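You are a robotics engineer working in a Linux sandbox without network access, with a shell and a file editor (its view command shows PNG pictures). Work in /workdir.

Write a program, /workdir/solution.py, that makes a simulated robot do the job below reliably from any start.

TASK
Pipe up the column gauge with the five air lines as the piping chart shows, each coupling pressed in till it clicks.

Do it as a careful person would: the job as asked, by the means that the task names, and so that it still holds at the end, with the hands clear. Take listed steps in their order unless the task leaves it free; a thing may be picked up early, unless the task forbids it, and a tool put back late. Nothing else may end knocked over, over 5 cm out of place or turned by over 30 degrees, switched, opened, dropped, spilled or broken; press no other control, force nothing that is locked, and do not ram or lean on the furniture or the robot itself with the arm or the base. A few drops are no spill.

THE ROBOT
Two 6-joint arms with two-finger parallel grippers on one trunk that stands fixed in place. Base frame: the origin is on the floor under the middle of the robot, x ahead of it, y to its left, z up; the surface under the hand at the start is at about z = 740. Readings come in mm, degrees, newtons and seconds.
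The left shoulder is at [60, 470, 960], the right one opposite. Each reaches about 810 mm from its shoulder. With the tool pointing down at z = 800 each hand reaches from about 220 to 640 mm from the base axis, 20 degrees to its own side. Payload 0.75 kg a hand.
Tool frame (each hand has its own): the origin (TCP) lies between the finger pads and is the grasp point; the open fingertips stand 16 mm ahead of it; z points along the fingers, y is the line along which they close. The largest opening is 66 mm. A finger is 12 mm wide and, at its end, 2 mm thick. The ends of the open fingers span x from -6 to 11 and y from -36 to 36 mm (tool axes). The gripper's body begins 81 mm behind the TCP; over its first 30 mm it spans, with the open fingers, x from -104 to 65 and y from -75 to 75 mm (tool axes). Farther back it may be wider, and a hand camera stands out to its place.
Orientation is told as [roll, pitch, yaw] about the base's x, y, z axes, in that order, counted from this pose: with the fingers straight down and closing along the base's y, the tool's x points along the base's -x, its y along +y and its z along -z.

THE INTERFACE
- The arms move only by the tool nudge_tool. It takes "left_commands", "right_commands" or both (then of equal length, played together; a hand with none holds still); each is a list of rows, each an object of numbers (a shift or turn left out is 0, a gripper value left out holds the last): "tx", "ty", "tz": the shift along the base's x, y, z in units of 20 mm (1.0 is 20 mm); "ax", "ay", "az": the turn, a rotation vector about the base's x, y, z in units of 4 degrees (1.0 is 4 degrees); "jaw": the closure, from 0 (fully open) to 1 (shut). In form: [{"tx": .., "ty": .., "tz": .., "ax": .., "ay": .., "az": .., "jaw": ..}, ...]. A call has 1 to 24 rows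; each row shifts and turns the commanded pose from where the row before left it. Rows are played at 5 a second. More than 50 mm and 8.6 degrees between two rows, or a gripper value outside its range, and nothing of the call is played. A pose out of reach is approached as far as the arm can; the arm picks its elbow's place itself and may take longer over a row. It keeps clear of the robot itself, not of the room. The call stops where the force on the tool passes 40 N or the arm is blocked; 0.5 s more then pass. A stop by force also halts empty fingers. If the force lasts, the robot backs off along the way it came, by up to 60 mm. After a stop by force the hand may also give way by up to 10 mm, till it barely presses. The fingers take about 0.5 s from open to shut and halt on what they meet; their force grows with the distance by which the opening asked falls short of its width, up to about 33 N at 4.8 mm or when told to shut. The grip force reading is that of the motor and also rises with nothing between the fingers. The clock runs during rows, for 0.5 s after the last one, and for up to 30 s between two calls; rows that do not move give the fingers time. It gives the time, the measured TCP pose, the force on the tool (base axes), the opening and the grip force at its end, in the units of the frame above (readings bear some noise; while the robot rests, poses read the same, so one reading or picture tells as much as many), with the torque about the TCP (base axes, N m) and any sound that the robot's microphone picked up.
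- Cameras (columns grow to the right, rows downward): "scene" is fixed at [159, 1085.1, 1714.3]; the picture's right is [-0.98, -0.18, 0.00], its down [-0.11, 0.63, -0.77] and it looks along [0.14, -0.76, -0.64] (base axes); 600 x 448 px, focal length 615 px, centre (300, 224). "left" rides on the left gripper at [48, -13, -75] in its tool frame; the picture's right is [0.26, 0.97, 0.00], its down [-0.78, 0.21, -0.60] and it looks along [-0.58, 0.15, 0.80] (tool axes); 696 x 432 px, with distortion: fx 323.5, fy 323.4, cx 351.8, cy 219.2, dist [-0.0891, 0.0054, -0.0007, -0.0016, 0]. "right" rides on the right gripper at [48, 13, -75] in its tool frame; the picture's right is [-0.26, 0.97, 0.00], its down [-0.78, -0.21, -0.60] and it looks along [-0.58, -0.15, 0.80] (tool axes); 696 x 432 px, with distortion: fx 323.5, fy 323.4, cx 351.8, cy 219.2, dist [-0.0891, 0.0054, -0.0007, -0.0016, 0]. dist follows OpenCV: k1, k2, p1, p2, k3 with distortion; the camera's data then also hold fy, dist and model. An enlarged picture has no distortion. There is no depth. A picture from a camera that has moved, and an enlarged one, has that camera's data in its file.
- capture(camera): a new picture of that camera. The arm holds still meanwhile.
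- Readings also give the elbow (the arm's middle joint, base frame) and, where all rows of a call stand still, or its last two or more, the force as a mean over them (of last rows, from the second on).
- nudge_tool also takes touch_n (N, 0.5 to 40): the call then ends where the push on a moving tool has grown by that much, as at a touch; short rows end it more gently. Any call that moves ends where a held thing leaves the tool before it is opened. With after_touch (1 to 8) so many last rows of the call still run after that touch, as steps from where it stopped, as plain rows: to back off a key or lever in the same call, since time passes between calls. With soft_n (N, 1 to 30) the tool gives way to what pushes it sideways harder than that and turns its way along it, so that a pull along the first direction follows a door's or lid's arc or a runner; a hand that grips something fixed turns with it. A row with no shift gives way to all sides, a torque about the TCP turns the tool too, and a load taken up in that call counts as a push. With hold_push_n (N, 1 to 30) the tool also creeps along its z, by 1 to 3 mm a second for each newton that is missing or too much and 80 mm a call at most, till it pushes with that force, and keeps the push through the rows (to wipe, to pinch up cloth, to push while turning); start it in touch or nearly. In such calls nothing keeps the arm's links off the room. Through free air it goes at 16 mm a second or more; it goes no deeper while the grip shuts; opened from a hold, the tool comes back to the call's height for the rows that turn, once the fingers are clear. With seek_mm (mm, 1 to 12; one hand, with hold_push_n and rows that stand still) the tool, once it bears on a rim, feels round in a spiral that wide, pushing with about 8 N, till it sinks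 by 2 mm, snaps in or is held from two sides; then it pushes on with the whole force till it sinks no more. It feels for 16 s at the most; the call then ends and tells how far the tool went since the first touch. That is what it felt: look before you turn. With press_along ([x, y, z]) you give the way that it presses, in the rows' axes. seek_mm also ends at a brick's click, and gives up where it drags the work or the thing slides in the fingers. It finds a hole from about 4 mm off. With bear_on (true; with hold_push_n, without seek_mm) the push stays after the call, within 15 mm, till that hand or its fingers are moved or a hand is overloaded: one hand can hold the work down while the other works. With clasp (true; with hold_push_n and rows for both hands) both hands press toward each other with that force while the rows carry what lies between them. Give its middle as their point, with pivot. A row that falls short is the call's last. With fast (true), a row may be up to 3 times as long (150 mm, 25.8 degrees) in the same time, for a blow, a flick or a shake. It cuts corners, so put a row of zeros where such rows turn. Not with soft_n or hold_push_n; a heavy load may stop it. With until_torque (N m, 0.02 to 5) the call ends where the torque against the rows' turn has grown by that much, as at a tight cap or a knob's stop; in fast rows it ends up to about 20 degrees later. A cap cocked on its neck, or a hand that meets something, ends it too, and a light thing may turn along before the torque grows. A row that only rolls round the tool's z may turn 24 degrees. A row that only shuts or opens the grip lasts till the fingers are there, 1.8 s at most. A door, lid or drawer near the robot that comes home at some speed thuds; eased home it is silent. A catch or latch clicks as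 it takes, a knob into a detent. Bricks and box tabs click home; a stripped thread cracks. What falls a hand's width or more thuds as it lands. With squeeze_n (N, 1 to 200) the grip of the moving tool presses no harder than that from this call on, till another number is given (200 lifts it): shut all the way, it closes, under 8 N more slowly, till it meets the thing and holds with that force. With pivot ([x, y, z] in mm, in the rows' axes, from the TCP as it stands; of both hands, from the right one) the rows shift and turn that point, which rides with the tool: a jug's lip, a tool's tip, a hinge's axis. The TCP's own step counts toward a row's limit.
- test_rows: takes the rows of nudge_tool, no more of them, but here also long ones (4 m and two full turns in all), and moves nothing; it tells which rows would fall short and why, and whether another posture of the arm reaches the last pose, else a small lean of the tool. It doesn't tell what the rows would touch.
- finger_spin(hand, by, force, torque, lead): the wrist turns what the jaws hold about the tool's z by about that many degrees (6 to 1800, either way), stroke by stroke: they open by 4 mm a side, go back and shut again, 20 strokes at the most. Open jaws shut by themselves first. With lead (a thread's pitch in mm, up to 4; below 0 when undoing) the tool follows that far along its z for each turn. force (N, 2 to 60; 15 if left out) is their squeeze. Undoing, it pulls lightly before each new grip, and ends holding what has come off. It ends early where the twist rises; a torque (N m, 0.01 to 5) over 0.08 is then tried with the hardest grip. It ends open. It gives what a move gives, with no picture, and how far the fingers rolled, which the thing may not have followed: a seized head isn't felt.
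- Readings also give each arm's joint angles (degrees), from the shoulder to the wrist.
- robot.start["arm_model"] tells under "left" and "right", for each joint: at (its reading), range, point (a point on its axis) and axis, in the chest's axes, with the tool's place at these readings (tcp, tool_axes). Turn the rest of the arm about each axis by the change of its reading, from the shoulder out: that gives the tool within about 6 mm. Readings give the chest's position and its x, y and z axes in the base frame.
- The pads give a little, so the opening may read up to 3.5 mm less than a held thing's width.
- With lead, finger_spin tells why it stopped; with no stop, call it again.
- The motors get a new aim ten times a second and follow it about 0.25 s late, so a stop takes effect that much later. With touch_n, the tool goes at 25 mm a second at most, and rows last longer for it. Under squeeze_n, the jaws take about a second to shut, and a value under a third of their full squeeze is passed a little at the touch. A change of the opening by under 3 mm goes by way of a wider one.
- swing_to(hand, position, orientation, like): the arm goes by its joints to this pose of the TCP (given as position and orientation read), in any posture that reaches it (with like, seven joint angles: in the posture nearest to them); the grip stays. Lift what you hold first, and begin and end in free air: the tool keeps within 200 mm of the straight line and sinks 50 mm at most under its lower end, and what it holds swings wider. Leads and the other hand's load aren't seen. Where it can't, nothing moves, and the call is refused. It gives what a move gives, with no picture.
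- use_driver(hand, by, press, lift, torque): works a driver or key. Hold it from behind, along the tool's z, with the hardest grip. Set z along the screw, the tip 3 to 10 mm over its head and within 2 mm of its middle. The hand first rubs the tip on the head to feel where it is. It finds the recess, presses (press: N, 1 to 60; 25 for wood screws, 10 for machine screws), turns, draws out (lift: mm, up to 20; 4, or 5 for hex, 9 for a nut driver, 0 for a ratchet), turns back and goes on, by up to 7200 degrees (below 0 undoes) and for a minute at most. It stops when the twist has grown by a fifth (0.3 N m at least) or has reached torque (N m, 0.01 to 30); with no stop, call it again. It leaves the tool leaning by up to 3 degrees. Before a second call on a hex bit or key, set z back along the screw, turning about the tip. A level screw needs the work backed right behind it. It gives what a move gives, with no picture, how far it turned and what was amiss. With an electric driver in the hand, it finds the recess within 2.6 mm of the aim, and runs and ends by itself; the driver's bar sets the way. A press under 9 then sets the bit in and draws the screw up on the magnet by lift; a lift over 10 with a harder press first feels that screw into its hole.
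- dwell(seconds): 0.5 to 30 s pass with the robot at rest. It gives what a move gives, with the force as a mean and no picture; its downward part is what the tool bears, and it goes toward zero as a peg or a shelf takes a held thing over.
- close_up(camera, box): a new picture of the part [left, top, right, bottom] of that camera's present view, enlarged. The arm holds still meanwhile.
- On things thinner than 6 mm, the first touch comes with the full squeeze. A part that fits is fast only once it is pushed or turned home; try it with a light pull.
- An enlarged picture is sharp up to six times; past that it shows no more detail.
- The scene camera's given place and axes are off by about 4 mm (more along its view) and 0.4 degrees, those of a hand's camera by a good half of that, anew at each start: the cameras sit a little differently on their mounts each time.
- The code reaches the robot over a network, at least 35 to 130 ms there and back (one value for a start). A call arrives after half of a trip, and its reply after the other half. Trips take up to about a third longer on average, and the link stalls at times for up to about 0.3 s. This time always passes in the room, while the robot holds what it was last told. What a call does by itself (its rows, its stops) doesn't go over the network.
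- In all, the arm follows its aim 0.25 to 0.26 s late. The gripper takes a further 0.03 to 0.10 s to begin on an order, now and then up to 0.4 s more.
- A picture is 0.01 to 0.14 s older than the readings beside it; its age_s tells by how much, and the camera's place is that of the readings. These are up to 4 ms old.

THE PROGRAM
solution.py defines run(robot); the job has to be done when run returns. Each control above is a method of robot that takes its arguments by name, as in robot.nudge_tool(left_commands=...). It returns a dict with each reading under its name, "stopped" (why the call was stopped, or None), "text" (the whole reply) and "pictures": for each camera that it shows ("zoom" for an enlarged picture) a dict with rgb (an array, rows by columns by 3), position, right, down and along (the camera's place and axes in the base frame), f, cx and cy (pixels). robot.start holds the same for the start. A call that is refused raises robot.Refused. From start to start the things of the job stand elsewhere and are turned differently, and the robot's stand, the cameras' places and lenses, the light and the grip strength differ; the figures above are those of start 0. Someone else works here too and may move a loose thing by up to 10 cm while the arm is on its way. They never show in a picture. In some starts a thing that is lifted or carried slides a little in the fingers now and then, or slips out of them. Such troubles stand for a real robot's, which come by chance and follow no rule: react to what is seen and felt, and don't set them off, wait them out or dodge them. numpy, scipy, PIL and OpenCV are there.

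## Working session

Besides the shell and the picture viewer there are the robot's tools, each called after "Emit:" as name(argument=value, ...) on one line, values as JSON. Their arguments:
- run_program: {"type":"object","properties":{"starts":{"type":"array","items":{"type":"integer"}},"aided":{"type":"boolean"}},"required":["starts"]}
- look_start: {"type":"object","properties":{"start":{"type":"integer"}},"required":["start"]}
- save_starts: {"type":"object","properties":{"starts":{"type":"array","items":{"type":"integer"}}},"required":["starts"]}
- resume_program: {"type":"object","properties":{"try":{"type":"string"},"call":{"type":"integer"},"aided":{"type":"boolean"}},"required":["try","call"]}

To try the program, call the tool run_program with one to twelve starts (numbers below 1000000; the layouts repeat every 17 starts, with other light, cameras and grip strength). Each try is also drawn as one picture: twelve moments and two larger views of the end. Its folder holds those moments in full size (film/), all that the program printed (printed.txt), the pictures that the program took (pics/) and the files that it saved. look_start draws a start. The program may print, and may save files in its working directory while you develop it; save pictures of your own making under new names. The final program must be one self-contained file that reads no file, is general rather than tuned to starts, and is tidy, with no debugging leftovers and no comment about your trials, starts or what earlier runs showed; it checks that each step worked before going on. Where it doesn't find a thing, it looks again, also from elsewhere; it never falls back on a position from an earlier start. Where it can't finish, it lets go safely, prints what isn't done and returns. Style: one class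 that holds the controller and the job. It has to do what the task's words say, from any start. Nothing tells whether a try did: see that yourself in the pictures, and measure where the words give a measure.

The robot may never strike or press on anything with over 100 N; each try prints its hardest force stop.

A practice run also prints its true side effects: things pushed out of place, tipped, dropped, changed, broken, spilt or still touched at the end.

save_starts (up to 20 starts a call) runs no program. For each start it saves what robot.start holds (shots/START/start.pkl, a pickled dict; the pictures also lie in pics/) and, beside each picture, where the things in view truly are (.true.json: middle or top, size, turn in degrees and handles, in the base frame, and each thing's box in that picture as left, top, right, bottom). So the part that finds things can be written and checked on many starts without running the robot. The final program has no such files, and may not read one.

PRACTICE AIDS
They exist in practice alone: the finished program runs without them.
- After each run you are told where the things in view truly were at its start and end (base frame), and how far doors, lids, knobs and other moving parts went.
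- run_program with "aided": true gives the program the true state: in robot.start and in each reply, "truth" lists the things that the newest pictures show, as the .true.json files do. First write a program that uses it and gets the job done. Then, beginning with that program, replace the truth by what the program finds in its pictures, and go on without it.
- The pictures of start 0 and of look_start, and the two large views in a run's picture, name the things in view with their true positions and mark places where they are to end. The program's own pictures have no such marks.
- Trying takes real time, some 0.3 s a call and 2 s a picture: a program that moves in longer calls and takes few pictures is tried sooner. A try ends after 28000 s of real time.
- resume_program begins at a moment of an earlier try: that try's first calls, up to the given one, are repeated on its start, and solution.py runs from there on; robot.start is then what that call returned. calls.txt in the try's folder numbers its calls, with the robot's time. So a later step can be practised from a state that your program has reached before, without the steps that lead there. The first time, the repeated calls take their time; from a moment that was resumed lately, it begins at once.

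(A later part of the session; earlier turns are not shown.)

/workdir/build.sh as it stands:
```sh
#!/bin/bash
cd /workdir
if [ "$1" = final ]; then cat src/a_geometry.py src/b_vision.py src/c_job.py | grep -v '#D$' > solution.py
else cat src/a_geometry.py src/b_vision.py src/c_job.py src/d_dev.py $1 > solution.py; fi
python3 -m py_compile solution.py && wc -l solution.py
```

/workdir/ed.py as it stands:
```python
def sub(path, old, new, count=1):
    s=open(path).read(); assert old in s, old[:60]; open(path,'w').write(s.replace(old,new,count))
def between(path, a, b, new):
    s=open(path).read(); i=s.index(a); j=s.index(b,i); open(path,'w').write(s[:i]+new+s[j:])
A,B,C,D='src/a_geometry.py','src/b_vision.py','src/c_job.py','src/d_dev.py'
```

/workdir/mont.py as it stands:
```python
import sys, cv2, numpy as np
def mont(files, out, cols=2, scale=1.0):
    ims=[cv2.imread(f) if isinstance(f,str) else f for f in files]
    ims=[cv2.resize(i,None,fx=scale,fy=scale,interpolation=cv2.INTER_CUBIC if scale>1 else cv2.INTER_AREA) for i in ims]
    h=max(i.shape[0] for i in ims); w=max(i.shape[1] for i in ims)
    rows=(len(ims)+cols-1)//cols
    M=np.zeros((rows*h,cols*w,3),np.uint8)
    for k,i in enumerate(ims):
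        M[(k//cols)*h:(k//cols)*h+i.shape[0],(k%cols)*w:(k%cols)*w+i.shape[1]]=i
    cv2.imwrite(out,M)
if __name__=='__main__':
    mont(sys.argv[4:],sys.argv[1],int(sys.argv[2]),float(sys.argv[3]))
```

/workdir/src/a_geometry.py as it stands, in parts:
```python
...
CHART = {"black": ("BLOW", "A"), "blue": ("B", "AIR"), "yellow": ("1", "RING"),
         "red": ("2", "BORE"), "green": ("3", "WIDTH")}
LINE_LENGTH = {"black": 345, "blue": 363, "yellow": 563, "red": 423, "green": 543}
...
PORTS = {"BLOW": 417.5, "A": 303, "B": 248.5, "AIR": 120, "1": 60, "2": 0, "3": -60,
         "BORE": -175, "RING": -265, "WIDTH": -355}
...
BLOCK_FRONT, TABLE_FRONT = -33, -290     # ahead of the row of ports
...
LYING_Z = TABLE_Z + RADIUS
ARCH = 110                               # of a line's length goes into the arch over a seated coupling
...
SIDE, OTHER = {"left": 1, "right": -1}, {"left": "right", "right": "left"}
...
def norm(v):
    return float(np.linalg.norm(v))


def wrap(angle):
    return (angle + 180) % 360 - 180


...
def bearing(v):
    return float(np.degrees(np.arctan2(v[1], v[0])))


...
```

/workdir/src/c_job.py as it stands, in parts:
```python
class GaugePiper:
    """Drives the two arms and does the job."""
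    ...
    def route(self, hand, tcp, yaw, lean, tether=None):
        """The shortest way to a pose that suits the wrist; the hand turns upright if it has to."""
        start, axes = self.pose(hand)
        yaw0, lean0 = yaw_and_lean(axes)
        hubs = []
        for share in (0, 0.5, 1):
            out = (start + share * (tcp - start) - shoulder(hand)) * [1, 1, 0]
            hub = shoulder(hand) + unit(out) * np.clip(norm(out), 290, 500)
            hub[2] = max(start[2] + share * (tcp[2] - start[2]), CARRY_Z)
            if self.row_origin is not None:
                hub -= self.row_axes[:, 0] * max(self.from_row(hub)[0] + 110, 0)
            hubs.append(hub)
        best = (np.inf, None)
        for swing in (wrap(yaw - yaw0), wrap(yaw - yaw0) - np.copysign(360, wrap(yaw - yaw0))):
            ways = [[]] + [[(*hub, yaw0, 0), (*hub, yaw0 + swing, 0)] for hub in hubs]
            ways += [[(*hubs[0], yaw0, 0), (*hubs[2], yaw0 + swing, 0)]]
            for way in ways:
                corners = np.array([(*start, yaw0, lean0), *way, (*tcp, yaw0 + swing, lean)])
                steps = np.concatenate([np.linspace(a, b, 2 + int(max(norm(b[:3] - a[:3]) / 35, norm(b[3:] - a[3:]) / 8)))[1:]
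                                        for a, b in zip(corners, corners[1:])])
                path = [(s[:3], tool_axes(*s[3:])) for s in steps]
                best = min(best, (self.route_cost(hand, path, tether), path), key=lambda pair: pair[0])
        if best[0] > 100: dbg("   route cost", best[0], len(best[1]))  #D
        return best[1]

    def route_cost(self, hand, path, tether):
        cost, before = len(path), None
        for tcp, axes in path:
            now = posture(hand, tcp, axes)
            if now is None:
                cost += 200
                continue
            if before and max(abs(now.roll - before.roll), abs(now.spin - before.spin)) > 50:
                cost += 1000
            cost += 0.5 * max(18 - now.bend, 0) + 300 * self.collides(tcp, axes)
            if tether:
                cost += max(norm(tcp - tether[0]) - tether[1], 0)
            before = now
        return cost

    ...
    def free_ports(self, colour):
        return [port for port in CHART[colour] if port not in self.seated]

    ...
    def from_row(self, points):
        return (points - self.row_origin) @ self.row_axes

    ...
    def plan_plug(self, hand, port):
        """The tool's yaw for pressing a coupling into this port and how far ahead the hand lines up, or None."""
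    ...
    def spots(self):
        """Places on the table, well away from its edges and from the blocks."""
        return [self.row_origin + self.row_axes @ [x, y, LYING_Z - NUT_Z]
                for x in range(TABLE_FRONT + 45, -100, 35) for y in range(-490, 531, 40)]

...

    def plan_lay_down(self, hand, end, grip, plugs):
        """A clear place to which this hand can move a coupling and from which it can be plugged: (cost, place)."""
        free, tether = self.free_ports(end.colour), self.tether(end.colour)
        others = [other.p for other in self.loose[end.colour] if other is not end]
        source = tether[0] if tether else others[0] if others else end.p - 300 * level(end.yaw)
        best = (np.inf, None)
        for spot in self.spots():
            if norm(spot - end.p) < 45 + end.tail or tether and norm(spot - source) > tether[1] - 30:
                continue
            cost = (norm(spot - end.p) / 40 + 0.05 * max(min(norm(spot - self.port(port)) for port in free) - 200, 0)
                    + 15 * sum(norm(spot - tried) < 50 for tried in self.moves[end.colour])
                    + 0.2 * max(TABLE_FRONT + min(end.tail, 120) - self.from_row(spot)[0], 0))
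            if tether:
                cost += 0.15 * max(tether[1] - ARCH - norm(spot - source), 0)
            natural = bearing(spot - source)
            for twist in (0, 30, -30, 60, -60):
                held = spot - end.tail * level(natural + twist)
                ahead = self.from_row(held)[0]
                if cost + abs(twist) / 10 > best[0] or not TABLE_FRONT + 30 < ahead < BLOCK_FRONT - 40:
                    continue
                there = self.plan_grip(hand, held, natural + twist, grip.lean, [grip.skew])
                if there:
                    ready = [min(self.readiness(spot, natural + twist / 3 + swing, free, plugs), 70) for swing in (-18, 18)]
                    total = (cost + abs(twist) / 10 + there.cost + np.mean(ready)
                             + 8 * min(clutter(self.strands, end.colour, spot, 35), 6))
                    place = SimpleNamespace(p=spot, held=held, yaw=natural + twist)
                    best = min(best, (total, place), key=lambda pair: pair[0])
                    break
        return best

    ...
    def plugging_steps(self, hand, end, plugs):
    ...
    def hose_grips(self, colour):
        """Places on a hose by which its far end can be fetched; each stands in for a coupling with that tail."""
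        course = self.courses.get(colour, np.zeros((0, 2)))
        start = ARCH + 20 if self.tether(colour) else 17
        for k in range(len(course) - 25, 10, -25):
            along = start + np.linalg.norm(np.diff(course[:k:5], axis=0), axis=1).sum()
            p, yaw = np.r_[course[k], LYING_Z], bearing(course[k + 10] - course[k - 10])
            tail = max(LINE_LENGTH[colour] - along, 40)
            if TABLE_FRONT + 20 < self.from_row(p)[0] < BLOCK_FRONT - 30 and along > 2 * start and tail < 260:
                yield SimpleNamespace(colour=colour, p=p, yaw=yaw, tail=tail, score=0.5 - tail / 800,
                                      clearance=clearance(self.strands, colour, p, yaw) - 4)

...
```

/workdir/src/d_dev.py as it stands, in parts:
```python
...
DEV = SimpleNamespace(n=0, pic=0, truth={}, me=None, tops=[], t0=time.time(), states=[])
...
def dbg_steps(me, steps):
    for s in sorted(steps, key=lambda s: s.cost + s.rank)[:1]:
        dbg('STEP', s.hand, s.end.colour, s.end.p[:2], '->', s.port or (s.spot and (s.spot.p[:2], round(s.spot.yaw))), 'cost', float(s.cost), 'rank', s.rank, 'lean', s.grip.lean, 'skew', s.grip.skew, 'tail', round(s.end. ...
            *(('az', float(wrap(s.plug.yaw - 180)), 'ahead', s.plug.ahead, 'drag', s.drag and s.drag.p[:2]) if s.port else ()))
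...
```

View /workdir/v/m.jpg

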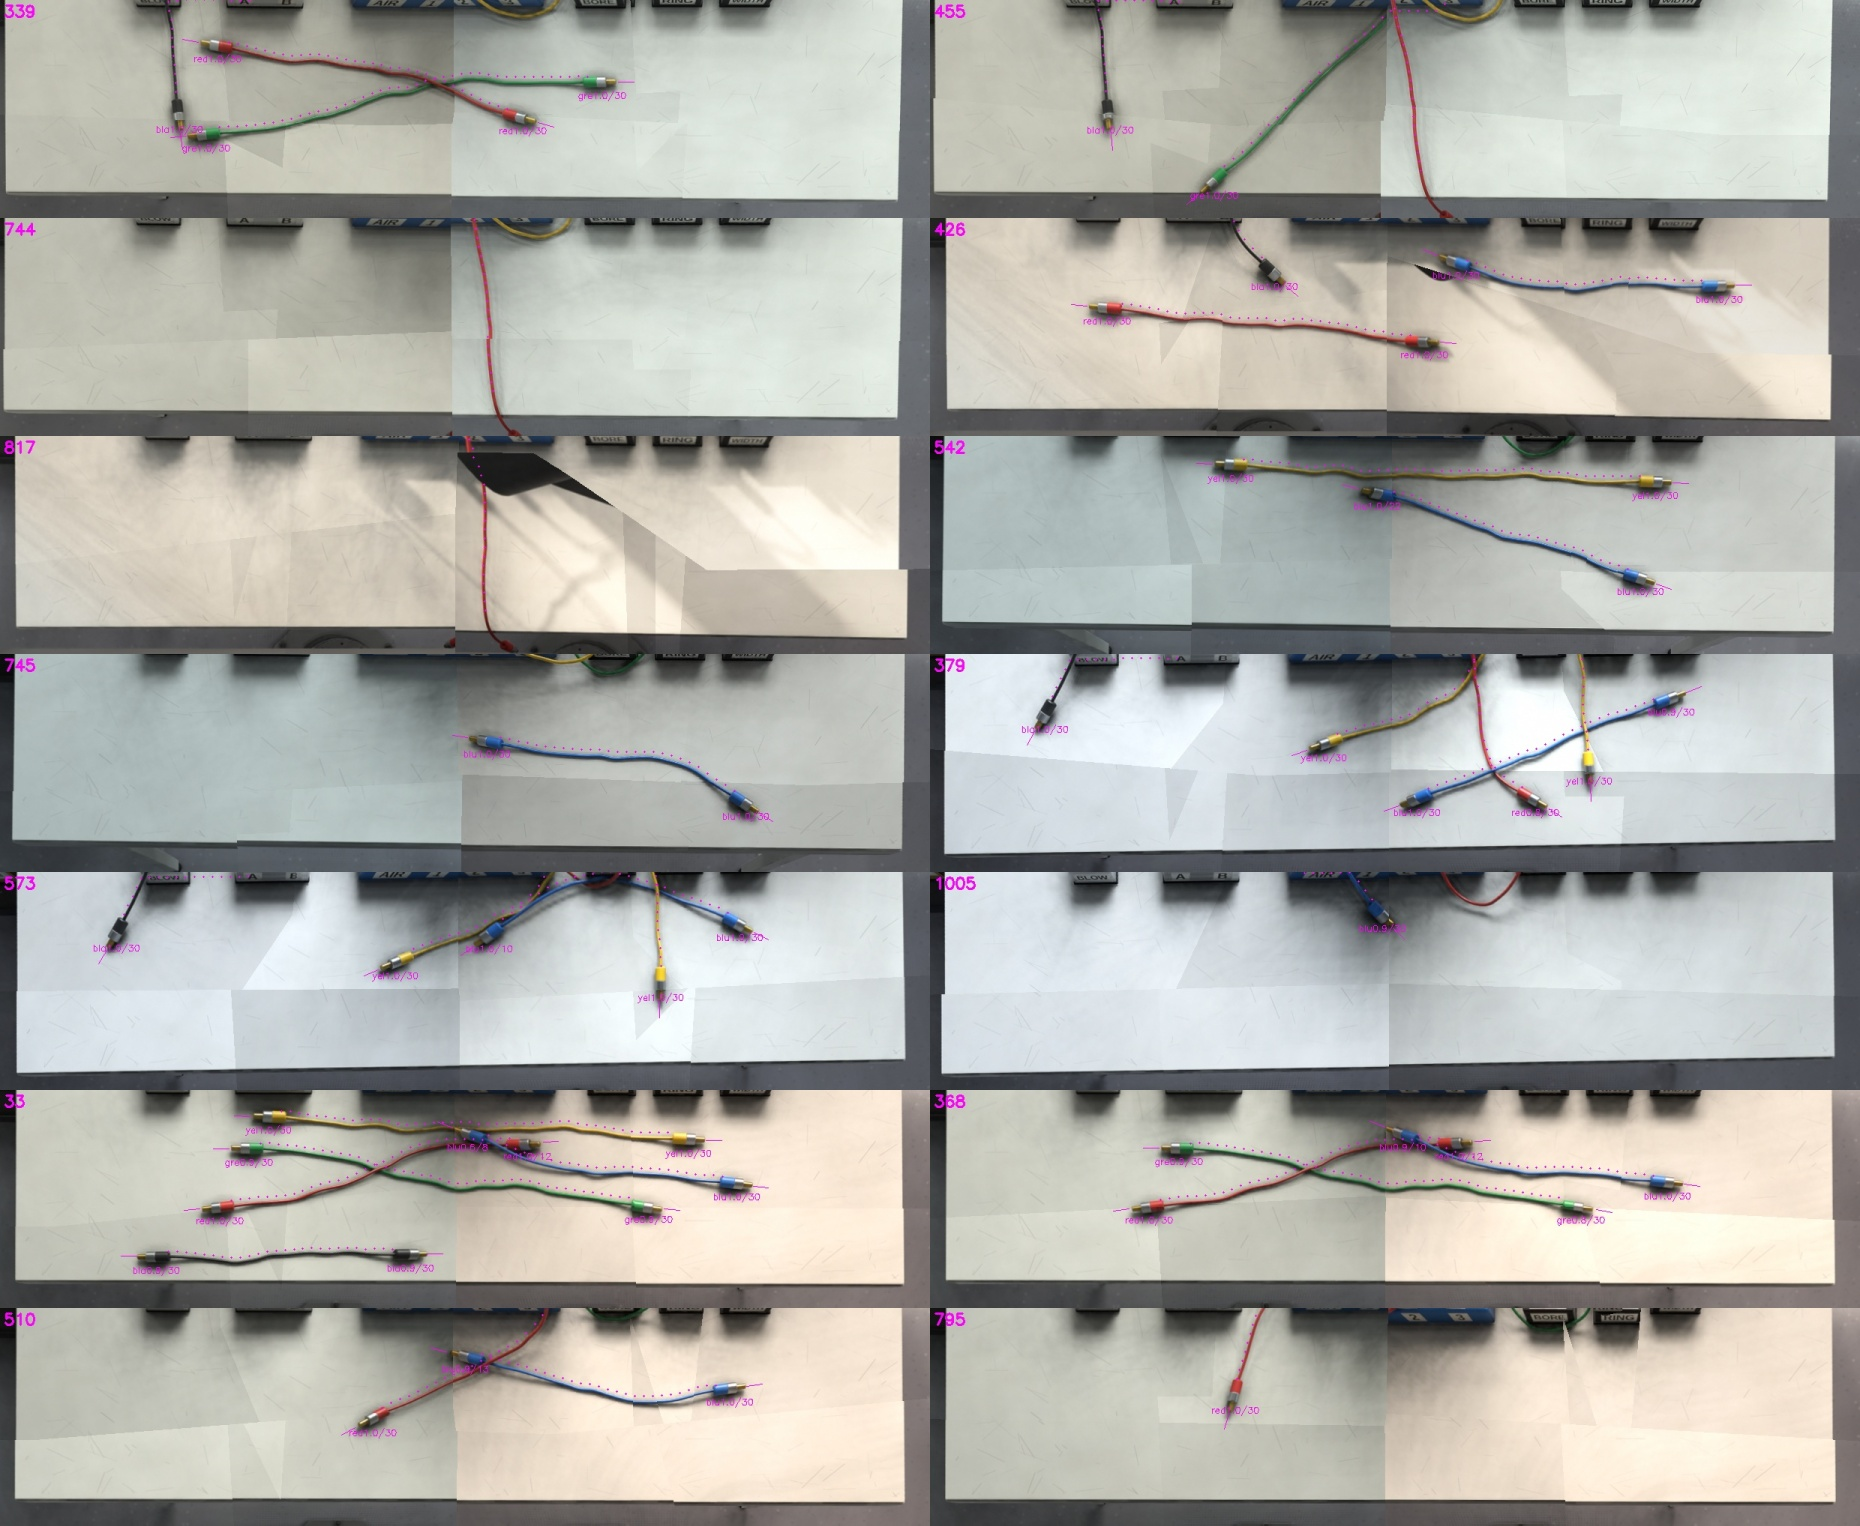

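```bash
cd /workdir && cat > e1.py <<'EOF'
from ed import *
between(C,'    def plan_lay_down(','        best = (np.inf, None)\n        for spot in self.spots():\n            if norm(spot - end.p) < 45','''    def anchor(self, end):
        """Where the rest of a line is seated or lies, and how far from there this end is best laid down."""
        length, tether = LINE_LENGTH[end.colour], self.tether(end.colour)
        others = [other.p for other in self.loose[end.colour] if other is not end]
        if tether or others:
            return (tether[0], tether[1] - ARCH) if tether else (others[0], length - 30)
        return np.r_[self.courses.get(end.colour, [end.p[:2]])[-1], LYING_Z], length + 80

    def plan_lay_down(self, hand, end, grip, plugs):
        """A clear place to which this hand can move a coupling and from which it can be plugged: (cost, place)."""
        free, tether = self.free_ports(end.colour), self.tether(end.colour)
        source, stretch = self.anchor(end)
''')
sub(C,'''            if tether:
                cost += 0.15 * max(tether[1] - ARCH - norm(spot - source), 0)
            natural = bearing(spot - source)
''','''            natural = bearing(spot - source)
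            cost += 0.15 * max(stretch - norm(spot - source), 0) + 0.3 * max(abs(wrap(natural - end.yaw)) - 90, 0)
''')
sub(C,'0.2 * max(TABLE_FRONT + min(end.tail, 120) - self.from_row(spot)[0], 0)','0.3 * max(TABLE_FRONT + min(1.5 * end.tail, 130) - self.from_row(spot)[0], 0)')
sub(C,'start = ARCH + 20 if','start = ARCH - 20 if')
sub(C,'along > 2 * start and','along > 2.4 * start and')
EOF
python3 e1.py && ./build.sh && python3 k.py 020s1:744 020s2:817 020s11:1005 020s12:368:510:795:573 020s2:484 020s0:$(ls runs/020_start0/state* | sed 's/.*state//;s/.pkl//' | tr '\n' ':' | sed 's/:$//')
cat > x/e5.py <<'EOF'


_choose, _press, _push, _read = GaugePiper.choose, GaugePiper.press, GaugePiper.push_home, GaugePiper.read_table
def choose(me):
    for c in CHART:
        if c != 'red': me.loose[c] = []; me.courses.pop(c, None)
    me.crossings = []
    if not me.seated:
        plugs = {(hand, port): me.plan_plug(hand, port) for hand in SIDE for port in PORTS}
        end = max(me.loose['red'], key=lambda e: e.p[1])
        steps = [s for s in me.plugging_steps('left', end, plugs) if s.port == '2']
        if steps:
            steps[0].drag = None; dbg_steps(me, steps); return steps[0]
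    if len(me.seated) == 2: raise RuntimeError('done')
    return _choose(me)
DEV.fake = 1
def press(me, hand, point, force, idle, hardest, deepest):
    return _press(me, hand, point, force, idle, hardest if not DEV.fake else 0, deepest)
def push_home(me, hand, collar, axes):
    _push(me, hand, collar, axes); DEV.fake = 0
GaugePiper.choose, GaugePiper.press, GaugePiper.push_home = choose, press, push_home
EOF
./build.sh x/e5.py
```

```text
1474 solution.py
t1 744 STEP right red [299.1  61.3] -> (array([ 376.2, -171.8]), -125) cost 68 rank 0 lean -15 skew 0 tail 110 0.6 0.3 [] []
t2 817 STEP right red [239.1 -26.4] -> (array([ 313.3, -269.1]), -125) cost 66 rank 0 lean 18 skew 0 tail 97 0.5 0.4 [] []
11 1005 STEP right blue [449.  -32.1] -> (array([325.3,  36.9]), -146) cost 47 rank 0 lean -15 skew 0 tail 0 0.5 0.2 [] [30]
12 368 STEP right blue [ 382.6 -367. ] -> (array([291.8, 126.2]), 108) cost 69 rank 0 lean 33 skew 0 tail 0 2.4 1.0 ['blu>red', 'red>gre'] [30, 10, 30, 12, 30, 30]
12 510 STEP left red [357.4 120.4] -> (array([327.1, 366.1]), 109) cost 56 rank 0 lean 18 skew 0 tail 0 1.5 0.7 ['red>blu'] [30, 13, 30]
12 795 STEP left red [387.6 210.1] -> (array([ 291.6, -113.8]), -94) cost 64 rank 0 lean 18 skew 0 tail 0 0.8 0.3 [] [30]
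12 573 STEP left red [392.7   4.9] -> (array([397.1, 326. ]), 100) cost 55 rank 0 lean -15 skew 0 tail 0 1.2 0.7 ['red>blu'] [30, 30, 30]
t2 484 STEP right blue [ 369.8 -432.9] -> AIR cost 31 rank 18 lean 33 skew 0 tail 0 az 30 ahead 130 drag None 1.8 0.1 [] [30, 30, 30]
t0 27 STEP left black [314.9  71.3] -> A cost 10 rank 12 lean 33 skew 0 tail 0 az 5 ahead 130 drag None 3.7 0.2 ['red>blu', 'gre>blu', 'gre>yel', 'gre>red'] [30, 30, 20, 27, 29, 29, 8, 22, 30, 30]
t0 109 STEP right green [276.   -0.5] -> WIDTH cost 25 rank 21 lean 33 skew 0 tail 0 az -20 ahead 130 drag [ 290.9 -468.9] 3.3 0.2 ['red>blu', 'gre>blu', 'gre>yel', 'gre>red'] [30, 20, 28, 29, 30, 30, 21, 20, 30]
t0 187 STEP left red [355.3 233.1] -> 2 cost 1 rank 14 lean 33 skew 0 tail 0 az -10 ahead 130 drag None 3.0 0.2 ['red>blu'] [30, 20, 27, 30, 29, 30, 21, 9]
t0 265 STEP right red [ 301.5 -152.5] -> BORE cost 0 rank 18 lean 33 skew 0 tail 0 az -5 ahead 130 drag None 2.8 0.2 ['red>blu', 'red>yel', 'red>gre'] [30, 30, 27, 29, 30, 30, 10]
t0 353 STEP left yellow [435.1 212.9] -> 1 cost 1 rank 17 lean 33 skew 0 tail 0 az 0 ahead 130 drag None 2.4 0.2 [] [30, 30, 28, 30, 29, 10]
t0 406 STEP left yellow [434.9 213.6] -> 1 cost 1 rank 17 lean 33 skew 0 tail 0 az 0 ahead 130 drag None 2.2 0.2 [] [30, 30, 28, 30, 30]
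t0 489 STEP right yellow [ 405.7 -328.6] -> RING cost 1 rank 0 lean 33 skew 0 tail 0 az -5 ahead 130 drag None 1.9 0.1 [] [30, 30, 30, 30]
t0 550 STEP left blue [323.9  -5.2] -> (array([323.8, 131.2]), 96) cost 47 rank 0 lean 0 skew 0 tail 0 1.6 0.6 [] [30, 30, 30]
t0 581 STEP left black [323.1 408.5] -> BLOW cost 2 rank 0 lean 33 skew 0 tail 0 az 25 ahead 130 drag None 1.8 0.2 [] [30, 30, 30]
t0 634 STEP left blue [323.3  -3.7] -> (array([323.8, 131.2]), 96) cost 47 rank 0 lean 0 skew 0 tail 0 1.1 0.5 [] [30, 30]
t0 666 STEP left blue [367.7 134.7] -> B cost 19 rank 10 lean 33 skew 0 tail 0 az 5 ahead 130 drag [393.  371.4] 0.9 0.2 [] [30, 30]
t0 727 STEP left blue [372.9  99.9] -> (array([323.8, 131.2]), -155) cost 46 rank 0 lean 18 skew 0 tail 0 0.6 0.2 [] [30]
t0 758 STEP left blue [350.9  51.3] -> (array([324. ,  91.2]), -146) cost 46 rank 0 lean 18 skew 0 tail 0 0.6 0.2 [] [30]
t0 790 STEP left blue [318.   91.3] -> AIR cost 0 rank 0 lean 33 skew 0 tail 0 az 0 ahead 130 drag None 0.5 0.2 [] [30]
t0 872 0.2 0.2 [] []
1495 solution.py
```

Emit:
run_program(starts=[1,2,18,19,12,7], aided=true)

```text
start 1: the program ran to its end; ended at 349 s after 282 calls; force stops 0; side effects: none; picture: runs/021_start1/film.png
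truly, at the start (base frame, mm): black air line middle [364.0, 326.0, 744.0]; black coupling middle [377.0, 497.0, 747.0], turned -5.0 degrees; black coupling middle [335.0, 158.0, 747.0], turned -27.0 degrees; blue air line middle [323.0, 1.0, 743.0]; blue coupling middle [289.0, 179.0, 747.0], turned 9.0 degrees; blue coupling middle [357.0, -177.0, 747.0], turned 9.0 degrees; yellow air line middle [432.0, 27.0, 742.0]; yellow coupling middle [468.0, 306.0, 747.0], turned -12.0 degrees; yellow coupling middle [397.0, -252.0, 747.0], turned -12.0 degrees; red air line middle [416.0, 214.0, 744.0]; red coupling middle [452.0, 422.0, 747.0], turned -14.0 degrees; red coupling middle [358.0, 12.0, 747.0], turned -61.0 degrees; green air line middle [380.0, 174.0, 742.0]; green coupling middle [331.0, 439.0, 747.0], turned 3.0 degrees; green coupling middle [405.0, -95.0, 747.0], turned 0.0 degrees
truly, at the end (base frame, mm): black air line middle [364.0, 326.0, 744.0]; black coupling middle [377.0, 497.0, 747.0], turned -5.0 degrees; black coupling middle [335.0, 158.0, 747.0], turned -27.0 degrees; blue air line middle [322.0, 1.0, 743.0]; blue coupling middle [289.0, 180.0, 747.0], turned -170.0 degrees; blue coupling middle [357.0, -177.0, 747.0], turned -168.0 degrees; yellow air line middle [432.0, 27.0, 742.0]; yellow coupling middle [468.0, 306.0, 747.0], turned -11.0 degrees; yellow coupling middle [397.0, -252.0, 747.0], turned -10.0 degrees; red air line middle [572.0, -23.0, 884.0]; red coupling middle [540.0, 80.0, 789.0], turned 3.0 degrees; green air line middle [380.0, 174.0, 742.0]; green coupling middle [331.0, 439.0, 747.0], turned 2.0 degrees; green coupling middle [407.0, -94.0, 747.0], turned 2.0 degrees
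Traceback (most recent call last):
  File "solution.py", line 1471, in run
    me.run()
    ~~~~~~^^
  File "solution.py", line 1411, in run
    step = self.choose()
  File "solution.py", line 1488, in choose
    if len(me.seated) == 2: raise RuntimeError('done')
                            ^^^^^^^^^^^^^^^^^^^^^^^^^^
RuntimeError: done

start 2: the program ran to its end; ended at 336 s after 279 calls; force stops 0; side effects: none; picture: runs/021_start2/film.png
truly, at the start (base frame, mm): black air line middle [363.0, 237.0, 743.0]; black coupling middle [394.0, 406.0, 747.0], turned -19.0 degrees; black coupling middle [331.0, 69.0, 747.0], turned -15.0 degrees; blue air line middle [377.0, -252.0, 743.0]; blue coupling middle [382.0, -70.0, 747.0], turned -3.0 degrees; blue coupling middle [373.0, -433.0, 747.0], turned -3.0 degrees; yellow air line middle [359.0, -6.0, 742.0]; yellow coupling middle [399.0, 273.0, 747.0], turned -15.0 degrees; yellow coupling middle [319.0, -284.0, 747.0], turned -14.0 degrees; red air line middle [321.0, 178.0, 743.0]; red coupling middle [338.0, 389.0, 747.0], turned -6.0 degrees; red coupling middle [304.0, -32.0, 747.0], turned -6.0 degrees; green air line middle [370.0, -6.0, 744.0]; green coupling middle [357.0, 264.0, 747.0], turned -82.0 degrees; green coupling middle [359.0, -277.0, 747.0], turned -5.0 degrees
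truly, at the end (base frame, mm): black air line middle [366.0, 233.0, 743.0]; black coupling middle [394.0, 402.0, 747.0], turned 170.0 degrees; black coupling middle [346.0, 62.0, 747.0], turned -6.0 degrees; blue air line middle [377.0, -252.0, 743.0]; blue coupling middle [382.0, -70.0, 747.0], turned -23.0 degrees; blue coupling middle [373.0, -433.0, 747.0], turned -3.0 degrees; yellow air line middle [359.0, -6.0, 742.0]; yellow coupling middle [399.0, 273.0, 747.0], turned -13.0 degrees; yellow coupling middle [319.0, -284.0, 747.0], turned -12.0 degrees; red air line middle [537.0, -102.0, 811.0]; red coupling middle [490.0, -20.0, 789.0], turned -1.0 degrees; red coupling middle [490.0, -195.0, 789.0], turned -53.0 degrees; green air line middle [369.0, -6.0, 744.0]; green coupling middle [351.0, 263.0, 747.0], turned 10.0 degrees; green coupling middle [353.0, -277.0, 747.0], turned -180.0 degrees
Traceback (most recent call last):
  File "solution.py", line 1471, in run
    me.run()
    ~~~~~~^^
  File "solution.py", line 1411, in run
    step = self.choose()
  File "solution.py", line 1488, in choose
    if len(me.seated) == 2: raise RuntimeError('done')
                            ^^^^^^^^^^^^^^^^^^^^^^^^^^
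RuntimeError: done

start 18: the program ran to its end; ended at 316 s after 275 calls; force stops 0; side effects: none; picture: runs/021_start18/film.png
truly, at the start (base frame, mm): black air line middle [364.0, 326.0, 744.0]; black coupling middle [377.0, 497.0, 747.0], turned -5.0 degrees; black coupling middle [335.0, 158.0, 747.0], turned -27.0 degrees; blue air line middle [323.0, 1.0, 743.0]; blue coupling middle [289.0, 180.0, 747.0], turned 9.0 degrees; blue coupling middle [357.0, -177.0, 747.0], turned 9.0 degrees; yellow air line middle [432.0, 27.0, 742.0]; yellow coupling middle [467.0, 306.0, 747.0], turned -12.0 degrees; yellow coupling middle [397.0, -252.0, 747.0], turned -12.0 degrees; red air line middle [415.0, 214.0, 744.0]; red coupling middle [452.0, 422.0, 747.0], turned -14.0 degrees; red coupling middle [358.0, 12.0, 747.0], turned -61.0 degrees; green air line middle [380.0, 174.0, 742.0]; green coupling middle [331.0, 440.0, 747.0], turned 3.0 degrees; green coupling middle [406.0, -94.0, 747.0], turned 0.0 degrees
truly, at the end (base frame, mm): black air line middle [364.0, 326.0, 744.0]; black coupling middle [377.0, 497.0, 747.0], turned -4.0 degrees; black coupling middle [335.0, 158.0, 747.0], turned -28.0 degrees; blue air line middle [323.0, 1.0, 743.0]; blue coupling middle [289.0, 180.0, 747.0], turned -170.0 degrees; blue coupling middle [357.0, -177.0, 747.0], turned 12.0 degrees; yellow air line middle [432.0, 27.0, 742.0]; yellow coupling middle [467.0, 306.0, 747.0], turned -11.0 degrees; yellow coupling middle [397.0, -252.0, 747.0], turned -11.0 degrees; red air line middle [576.0, -17.0, 881.0]; red coupling middle [540.0, 80.0, 789.0], turned 6.0 degrees; red coupling middle [540.0, -95.0, 789.0], turned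 168.0 degrees; green air line middle [380.0, 173.0, 742.0]; green coupling middle [331.0, 440.0, 747.0], turned 5.0 degrees; green coupling middle [410.0, -96.0, 747.0], turned 0.0 degrees
Traceback (most recent call last):
  File "solution.py", line 1471, in run
    me.run()
    ~~~~~~^^
  File "solution.py", line 1411, in run
    step = self.choose()
  File "solution.py", line 1488, in choose
    if len(me.seated) == 2: raise RuntimeError('done')
                            ^^^^^^^^^^^^^^^^^^^^^^^^^^
RuntimeError: done

start 19: the program ran to its end; ended at 255 s after 202 calls; force stops 0; side effects: ag red line a on the floor; ag red line b on the floor; picture: runs/021_start19/film.png
truly, at the start (base frame, mm): black air line middle [363.0, 237.0, 743.0]; black coupling middle [394.0, 406.0, 747.0], turned -19.0 degrees; black coupling middle [331.0, 69.0, 747.0], turned -15.0 degrees; blue air line middle [377.0, -252.0, 743.0]; blue coupling middle [382.0, -70.0, 747.0], turned -3.0 degrees; blue coupling middle [373.0, -433.0, 747.0], turned -3.0 degrees; yellow air line middle [359.0, -6.0, 742.0]; yellow coupling middle [399.0, 273.0, 747.0], turned -15.0 degrees; yellow coupling middle [319.0, -284.0, 747.0], turned -14.0 degrees; red air line middle [321.0, 178.0, 743.0]; red coupling middle [338.0, 389.0, 747.0], turned -6.0 degrees; red coupling middle [304.0, -32.0, 747.0], turned -6.0 degrees; green air line middle [370.0, -6.0, 744.0]; green coupling middle [357.0, 264.0, 747.0], turned -82.0 degrees; green coupling middle [359.0, -277.0, 747.0], turned -5.0 degrees
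truly, at the end (base frame, mm): black air line middle [363.0, 237.0, 743.0]; black coupling middle [395.0, 406.0, 747.0], turned 168.0 degrees; black coupling middle [329.0, 69.0, 747.0], turned -10.0 degrees; blue air line middle [378.0, -256.0, 743.0]; blue coupling middle [376.0, -75.0, 747.0], turned 3.0 degrees; blue coupling middle [373.0, -437.0, 747.0], turned 179.0 degrees; yellow air line middle [359.0, -6.0, 742.0]; yellow coupling middle [399.0, 273.0, 747.0], turned -13.0 degrees; yellow coupling middle [319.0, -284.0, 747.0], turned -13.0 degrees; red air line middle [235.0, -483.0, 7.0]; red coupling middle [198.0, -555.0, 7.0], turned 50.0 degrees; red coupling middle [213.0, -584.0, 9.0], turned -74.0 degrees; green air line middle [367.0, -6.0, 744.0]; green coupling middle [357.0, 265.0, 747.0], turned 7.0 degrees; green coupling middle [360.0, -277.0, 747.0], turned 180.0 degrees
Traceback (most recent call last):
  File "solution.py", line 1471, in run
    me.run()
    ~~~~~~^^
  File "solution.py", line 1411, in run
    step = self.choose()
  File "solution.py", line 1484, in choose
    end = max(me.loose['red'], key=lambda e: e.p[1])
ValueError: max() iterable argument is empty

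start 12: the program ran to its end; ended at 482 s after 394 calls; force stops 0; side effects: none; picture: runs/021_start12/film.png
truly, at the start (base frame, mm): black air line middle [286.0, 245.0, 743.0]; black coupling middle [284.0, 417.0, 747.0], turned -2.0 degrees; black coupling middle [288.0, 74.0, 747.0], turned -2.0 degrees; blue air line middle [405.0, -182.0, 745.0]; blue coupling middle [449.0, -8.0, 747.0], turned 166.0 degrees; blue coupling middle [386.0, -362.0, 747.0], turned -6.0 degrees; yellow air line middle [458.0, -18.0, 742.0]; yellow coupling middle [472.0, 263.0, 747.0], turned -5.0 degrees; yellow coupling middle [445.0, -299.0, 747.0], turned -5.0 degrees; red air line middle [399.0, 126.0, 744.0]; red coupling middle [351.0, 331.0, 747.0], turned 6.0 degrees; red coupling middle [436.0, -79.0, 747.0], turned -178.0 degrees; green air line middle [392.0, 25.0, 742.0]; green coupling middle [430.0, 293.0, 747.0], turned -8.0 degrees; green coupling middle [354.0, -243.0, 747.0], turned -14.0 degrees
truly, at the end (base frame, mm): black air line middle [286.0, 245.0, 743.0]; black coupling middle [284.0, 417.0, 747.0], turned -2.0 degrees; black coupling middle [288.0, 74.0, 747.0], turned -2.0 degrees; blue air line middle [351.0, -117.0, 745.0]; blue coupling middle [401.0, 38.0, 747.0], turned 138.0 degrees; blue coupling middle [397.0, -286.0, 747.0], turned 21.0 degrees; yellow air line middle [459.0, -18.0, 742.0]; yellow coupling middle [472.0, 264.0, 747.0], turned 176.0 degrees; yellow coupling middle [445.0, -299.0, 747.0], turned -3.0 degrees; red air line middle [537.0, -61.0, 817.0]; red coupling middle [540.0, -20.0, 789.0], turned 128.0 degrees; red coupling middle [540.0, -195.0, 790.0], turned 0.0 degrees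; green air line middle [390.0, 25.0, 742.0]; green coupling middle [432.0, 293.0, 747.0], turned 173.0 degrees; green coupling middle [354.0, -244.0, 747.0], turned 0.0 degrees
Traceback (most recent call last):
  File "solution.py", line 1471, in run
    me.run()
    ~~~~~~^^
  File "solution.py", line 1411, in run
    step = self.choose()
  File "solution.py", line 1488, in choose
    if len(me.seated) == 2: raise RuntimeError('done')
                            ^^^^^^^^^^^^^^^^^^^^^^^^^^
RuntimeError: done

start 7: the program ran to its end; ended at 423 s after 333 calls; force stops 0; side effects: none; picture: runs/021_start7/film.png
truly, at the start (base frame, mm): black air line middle [315.0, 355.0, 743.0]; black coupling middle [365.0, 518.0, 747.0], turned -19.0 degrees; black coupling middle [264.0, 191.0, 747.0], turned -20.0 degrees; blue air line middle [370.0, -323.0, 743.0]; blue coupling middle [383.0, -142.0, 747.0], turned -3.0 degrees; blue coupling middle [358.0, -504.0, 747.0], turned -5.0 degrees; yellow air line middle [374.0, -54.0, 744.0]; yellow coupling middle [299.0, 212.0, 747.0], turned 26.0 degrees; yellow coupling middle [382.0, -334.0, 747.0], turned -179.0 degrees; red air line middle [381.0, 98.0, 744.0]; red coupling middle [405.0, 303.0, 747.0], turned -14.0 degrees; red coupling middle [429.0, -103.0, 747.0], turned 20.0 degrees; green air line middle [316.0, -47.0, 742.0]; green coupling middle [328.0, 224.0, 747.0], turned -4.0 degrees; green coupling middle [305.0, -319.0, 747.0], turned -5.0 degrees
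truly, at the end (base frame, mm): black air line middle [315.0, 354.0, 743.0]; black coupling middle [367.0, 518.0, 747.0], turned 160.0 degrees; black coupling middle [265.0, 190.0, 747.0], turned -16.0 degrees; blue air line middle [368.0, -323.0, 743.0]; blue coupling middle [375.0, -142.0, 747.0], turned 174.0 degrees; blue coupling middle [358.0, -504.0, 747.0], turned 177.0 degrees; yellow air line middle [396.0, -81.0, 744.0]; yellow coupling middle [291.0, 166.0, 747.0], turned -172.0 degrees; yellow coupling middle [380.0, -322.0, 747.0], turned 157.0 degrees; red air line middle [457.0, -103.0, 798.0]; red coupling middle [490.0, -20.0, 790.0], turned -76.0 degrees; red coupling middle [490.0, -195.0, 789.0], turned -146.0 degrees; green air line middle [317.0, -48.0, 742.0]; green coupling middle [334.0, 223.0, 747.0], turned -6.0 degrees; green coupling middle [305.0, -319.0, 747.0], turned -180.0 degrees
Traceback (most recent call last):
  File "solution.py", line 1471, in run
    me.run()
    ~~~~~~^^
  File "solution.py", line 1411, in run
    step = self.choose()
  File "solution.py", line 1488, in choose
    if len(me.seated) == 2: raise RuntimeError('done')
                            ^^^^^^^^^^^^^^^^^^^^^^^^^^
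RuntimeError: done
```

```bash
cd /workdir; for s in 1 2 18 19 12 7; do echo == $s; grep -vE "^ +(in|pr|down miss|fit|lying|drift|top) " runs/021_start$s/log.txt | grep -vE "^(ROW|ALIGN|  File|    me|Trace|    ~|    step|    if|SURVEY)" | sed -e 's/  */ /g' | cut -c1-110 | grep -vE "nut|port off|press" | tr '\n' '|' | sed 's/STEP/\nSTEP/g' | cut -c1-700; echo; done
```

```text
== 1

STEP left red [459.4 429.3] -> 2 cost 43.4 rank 33.7 lean 33 skew 0 tail 0 az 0.0 ahead 130 drag None| touch [-0.7 -1.2 4.9] True [-1.2, 0.3, 5.8]| touch [-0.5 -1.1 4.9] True [-1.4, 0.3, 6.9]| width 12.8| held 0.75 [ 6. -0.4 18.7] [-0.2 59.3 0.1]| seek False [ 2.3 -2.7 -8.4] [-2. 1.8 1.7]| held 0.71 [ 5.1 -0.5 17.8] [-0.9 65.1 0.5]| socket [-0.8 -1.3 -7.2]| again 12.5| held 0.74 [ 3.2 -0.7 16.8] [ 0.7 54.1 -0.4]| swept 1|
STEP right red [344.7 6.8] -> (array([ 306.2, -131.9]), -139) cost 48.0 rank 0.0 lean 0 skew 0 tail 0| touch [ 0.4 -0.4 2.4] True [0.5, -0.5, 1.1]| width 12.8|
STEP right red [ 312.2 -137.4] -> BORE cost 0.0 rank 18 lean 33 skew 0 tail 0 az 0.0 ahead 130 drag None| touch [0.9 1.1 2.1] True [-0.9, -0.9, -0.3]| width 12.6| held 0.78 [ 7.4 -0.6 18.1] [ 0.1 56. -0. ]| held 0.63 [ 7.6 -0.4 17.4] [-0.8 55.1 0.4]| socket [ -1.2 0.2 -10.4]| ^^^^^^^^^^^^^^^^^^^^^^^^^^|RuntimeError: done||

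== 2

STEP left red [339.8 386.3] -> 2 cost 44.5 rank 36.3 lean 33 skew 0 tail 0 az -0.4 ahead 130 drag None| touch [-2.1 1.9 -0.8] True [-1.5, 0.3, 0.9]| width 12.7| held 0.75 [ 7.2 -0.5 14.7] [-0.3 55. 0.2]| held 0.65 [ 6.6 -0.2 16.2] [-0.2 55.3 0.1]| socket [ 1.7 0.4 -7.4]| again 12.7| held 0.70 [ 3.6 -0.4 17.1] [ 2. 51.9 -0.8]| swept 1| held 0.59 [ 3.5 -0.2 17. ] [ 0.6 52. -0.2]| socket [ 2. 0.4 -10.3]|
STEP right red [226.1 -58.5] -> BORE cost 0.0 rank 18 lean 33 skew 0 tail 0 az -0.4 ahead 130 drag None| touch [-0.9 -2.4 3.2] True [0.3, -1.1, 2.1]| touch [-0.9 -2.4 3.2] True [0.5, -2.2, 2.7]| width 12.8| held 0.76 [ 4.1 -1.3 18. ] [ 0.7 59. -0.4]| held 0.60 [ 3.8 -1.3 18. ] [-0.1 56.6 0. ]| socket [ 1.7 -0.8 -8.6]| ^^^^^^^^^^^^^^^^^^^^^^^^^^|RuntimeError: done||

== 18

STEP left red [451.1 431.7] -> 2 cost 43.4 rank 34.2 lean 33 skew 0 tail 0 az 0.4 ahead 130 drag None| touch [-1. 0.7 -2.3] False [-4.4, 0.1, 3.8]| width 12.8| held 0.66 [ 6.1 0.9 11.8] [-0.7 61.3 0.4]| held 0.66 [ 6. 1. 12.5] [ 0.1 62.5 -0.1]| socket [-0.6 -0. -6.5]| again 12.8| held 0.76 [ 5.7 0.9 12.3] [ 0.4 59.8 -0.2]| swept 1| held 0.61 [ 5.8 0.9 12.5] [ 0.3 61. -0.2]| socket [ -0.5 -0.6 -11.4]|
STEP right red [335.8 45.6] -> (array([ 301.2, -129.3]), -139) cost 48.5 rank 0.0 lean -15 skew 0 tail 0| touch [1.2 1.2 1.7] True [-0.9, -1.7, 0.1]| width 12.5|
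STEP right red [ 301.5 -129.9] -> BORE cost 0.0 rank 18 lean 33 skew 0 tail 0 az 0.4 ahead 130 drag None| touch [1. 0.9 2.2] True [-1.2, -2.9, 0.7]| width 13.0| held 0.74 [ 7. 0.5 18. ] [ 0.2 55.4 -0.1]| ^^^^^^^^^^^^^^^^^^^^^^^^^^|RuntimeError: done||

== 19

STEP left red [337. 388.1] -> 2 cost 44.8 rank 36.2 lean 33 skew 0 tail 0 az -0.4 ahead 130 drag None| touch [-3.5 0.8 -3.6] False [-2.3, 0.8, 3.7]| width 12.7| held 0.81 [10.3 1.6 12.8] [-0.7 50.6 0.3]| held 0.68 [10.4 1.5 13.1] [-0.3 52.1 0.1]| socket [ 0.3 0. -8.2]| again 0.0| PLUG FAILED 0.0|
STEP right red [397.7 -42.6] -> (array([ 379.3, -508.5]), -71) cost 67.0 rank 0.0 lean 33 skew 0 tail 0| REACH call 127 right hand out of reach, approached as far as the arm can: row 1 (row 1: joint 6 at its end (1| REACH call 128 right hand out of reach, approached as far as the arm can: row 1 (row 1: joint 6 at its end (1| REACH call 129 right hand out of reach, approached as far as the arm can: row 1 (row 1: joint 6 at its end (1| REACH call 130 right hand out of reach, approached as far as the arm can: row 1 (row 1: joint 6 at its end (1| REACH call 131 right hand out of reach, approached as far as the arm can: row 1 (row 1: joint 6 at its end (1| REACH call 132 right hand out of reach, 
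STEP right red [395.3 -44.4] -> (array([ 379.6, -468.5]), -87) cost 87.1 rank 0.0 lean 0 skew 0 tail 0| REACH call 150 right hand out of reach, approached as far as the arm can: row 2 (row 2: joint 6 at its end (1| REACH call 151 right hand out of reach, approached as far as the arm can: row 1 (row 1: joint 6 at its end (1| REACH call 152 right hand out of reach, approached as far as the arm can: row 1 (row 1: joint 6 at its end (1| REACH call 153 right hand out of reach, approached as far as the arm can: row 1 (row 1: joint 6 at its end (1| REACH call 154 right hand out of reach, approached as far as the arm can: row 1 (row 1: joint 6 at its end (1| REACH call 155 right hand out of reach, a
STEP right red [393.3 -43.9] -> (array([ 379.3, -508.5]), -70) cost 118.3 rank 0.0 lean 0 skew 180 tail 0| touch [1.3 2.8 6.7] False [-2.2, -1.5, 0.9]| touch [ 0.4 1.1 -0.5] False [-4.1, -5.0, 7.0]| width 12.7| HEARD call 190 thud, thud, thud| end = max(me.loose['red'], key=lambda e: e.p[1])|ValueError: max() iterable argument is empty||

== 12

STEP left red [349.4 325. ] -> 2 cost 42.1 rank 53.5 lean 33 skew 0 tail 0 az -10.1 ahead 130 drag None| touch [-1.3 0.9 -1.9] True [-1.7, 1.0, 2.6]| width 12.9| held 0.73 [ 7.4 -0.5 15.6] [-0. 58.8 0. ]| held 0.67 [ 7. -0.4 16.2] [ 0.7 56. -0.3]| socket [ 2. 0.4 -6.8]| again 12.7| held 0.64 [ 5.3 -0.9 15.8] [ 0.8 49.3 -0.3]| swept 1| held 0.35 [-1. -0.7 2.8] [-1.2 40.4 0.5]| held 0.35 [ 3.6 -0.2 7.6] [-1.6 42.1 0.6]| socket [ -8. 2.5 -23.3]| held 0.36 [ 1.6 -1.2 12.7] [-0. 34.6 0. ]| PLUG FAILED 12.5|
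STEP left red [368.4 321.3] -> 2 cost 63.9 rank 61.5 lean 33 skew 6 tail 0 az -25.1 ahead 130 drag None| touch [ 0.1 -0.3 -1.8] True [1.0, -0.3, 1.7]| width 13.0| held 0.82 [ 7.3 -0.6 14.4] [-0.1 55.1 0. ]| held 0.60 [ 6.1 -0.6 15.5] [ 0.2 50.3 -0.1]| socket [ 1.6 -0.2 -8.8]|
STEP left red [463. -17.5] -> (array([ 291.5, -114. ]), -100) cost 111.5 rank 0.0 lean 18 skew 0 tail 0| touch [-1.1 2. -6.5] False [-2.0, 1.8, 0.9]| width 12.8|
STEP right red [ 286.6 -104.8] -> BORE cost 0.4 rank 18 lean 33 skew 0 tail 0 az -5.1 ahead 130 drag None| touch [ 0.1 -0.4 -3.1] False [-3.0, -3.4, 2.7]| width 12.8| held 0.67 [ 7.2 -0.9 13.5] [-0.5 58.8 0.3]| seek False [-1.9 -3.4 -3.4] [4.4 3.2 8. ]| held 0.78 [ 5.5 -0.8 10. ] [ 0. 68.7 -0. ]| socket [-7.9 -3.9 0.7]| held 0.87 [ 5.5 -0.9 10.2] [ 0.1 68.7 -0.1]| swept -1| ^^^^^^^^^^^^^^^^^^^^^^^^^^|RuntimeError: done||

== 7

STEP left red [410.7 302.9] -> 2 cost 24.3 rank 57.2 lean 33 skew 0 tail 0 az 0.1 ahead 130 drag None| touch [-0.7 1.1 -3.8] False [-1.9, 2.1, 1.4]| width 12.6| held 0.70 [ 7.9 1.2 12.5] [-0.6 58.4 0.4]| held 0.60 [ 7.8 1.1 13.1] [-0.7 60.1 0.4]| socket [-1.1 -0.2 -7.4]| again 12.8| held 0.48 [7.5 0.9 9. ] [ 0.6 39.6 -0.2]| PLUG FAILED 12.7|
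STEP left red [422.7 -78.4] -> (array([ 282.6, -107.9]), -99) cost 47.5 rank 0.0 lean 33 skew 0 tail 0| touch [ 0. 1.1 -3. ] False [-2.3, 1.9, 2.0]| width 12.6|
STEP right red [ 293.2 -104.4] -> BORE cost 17.5 rank 15.2 lean 33 skew 0 tail 0 az 0.1 ahead 130 drag [ 353. | touch [-1. -1. 3.5] True [-0.9, -2.4, 0.6]| touch [-0.5 -0.6 3.2] True [-0.3, 0.9, 2.9]| width 12.6| held 0.78 [ 4.2 -0.6 18.7] [ 0.3 56.3 -0.2]| seek False [ 0. -0.8 -6.6] [-0.3 -0.1 1. ]| held 0.62 [ 5.1 -0.3 15.7] [-0.3 63.3 0.1]| socket [-4.3 0.2 -6. ]|
STEP left red [375.2 -54.8] -> 2 cost 16.6 rank 18 lean 33 skew 0 tail 0 az -14.9 ahead 130 drag None| touch [-1.4 0.6 -5.6] False [-1.4, 2.8, 1.4]| width 12.6| held 0.73 [ 9.9 1.5 13.3] [-0.2 59.1 0.1]| held 0.59 [10. 1.4 13.2] [ 0.4 59.6 -0.2]| socket [ 0.3 0.1 -11.5]| ^^^^^^^^^^^^^^^^^^^^^^^^^^|RuntimeError: done||
```

```bash
cd /workdir && grep -n "REACH" runs/021_start19/log.txt | head -3; grep -A14 "skew 180" runs/021_start19/log.txt | cut -c1-200;  grep -B2 -A8 "REACH call 127" runs/021_start19/log.txt | cut -c1-200; sed -n 186,194p runs/021_start19/calls.txt; ls runs/021_start19 runs/021_start19/film| tr '\n' ' '; python3 mont.py v/m.jpg 1 0.8 runs/021_start19/map*.jpg; python3 mont.py v/m2.jpg 3 0.8 runs/021_start19/scene*.jpg runs/021_start12/scene*.jpg runs/021_start7/scene*.jpg runs/021_start1/scene*.jpg
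```

```text
51:   REACH call 127 right hand out of reach, approached as far as the arm can: row 1 (row 1: joint 6 at its end (1 is at the shoulder); shor
52:   REACH call 128 right hand out of reach, approached as far as the arm can: row 1 (row 1: joint 6 at its end (1 is at the shoulder); shor
53:   REACH call 129 right hand out of reach, approached as far as the arm can: row 1 (row 1: joint 6 at its end (1 is at the shoulder); shor
STEP right red [393.3 -43.9] -> (array([ 379.3, -508.5]), -70) cost 118.3 rank 0.0 lean 0 skew 180 tail 0
   lying 0.87 [ 3.7 12.7  0. ]
   fit 0.81 [-1.  -0.8  2.5] -0.8
   down miss [0.4 0.3 1.1] 0
   fit 0.79 [-2.  -4.2  1.3] 0.2
   down miss [-0.3  1.  -0.1] 0
   touch [1.3 2.8 6.7] False [-2.2, -1.5, 0.9]
   touch [ 0.4  1.1 -0.5] False [-4.1, -5.0, 7.0]
   width 12.7
   HEARD call 190 thud, thud, thud
SURVEY call 202 t=254 real 426 bla(322,70,-100 s0.99 c30 e7) bla(390,403,79 s0.94 c30 e6) blu(365,-437,-92 s0.98 c30 e8) blu(369,-75,92 s0.95 c9 e7) yel(394,270,81 s1.00 c30 e6) yel(309,-282,-99 s0.84
Traceback (most recent call last):
  File "solution.py", line 1471, in run
    me.run()
    ~~~~~~^^
186 239.3 s nudge_tool
187 241.2 s nudge_tool
188 243.6 s nudge_tool
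189 244.7 s nudge_tool
190 245.9 s nudge_tool
191 246.9 s nudge_tool
192 248.0 s nudge_tool
193 251.5 s nudge_tool
194 251.6 s close_up
runs/021_start19: calls.txt film film.png fit009.jpg fit014.jpg fit028.jpg fit032.jpg fit042.jpg fit044.jpg fit048.jpg fit064.jpg fit126.jpg fit149.jpg fit172.jpg fit176.jpg log.txt map025.jpg map123.jpg map146.jpg map169.jpg map202.jpg pics printed.txt scene108.jpg solution.py state025.pkl state123.pkl state146.pkl state169.pkl state202.pkl  runs/021_start19/film: 00_0s.png 01_19s.png 02_42s.png 03_62s.png 04_80s.png 05_97s.png 06_109s.png 07_128s.png 08_151s.png 09_182s.png 10_218s.png 11_255s.png 
```

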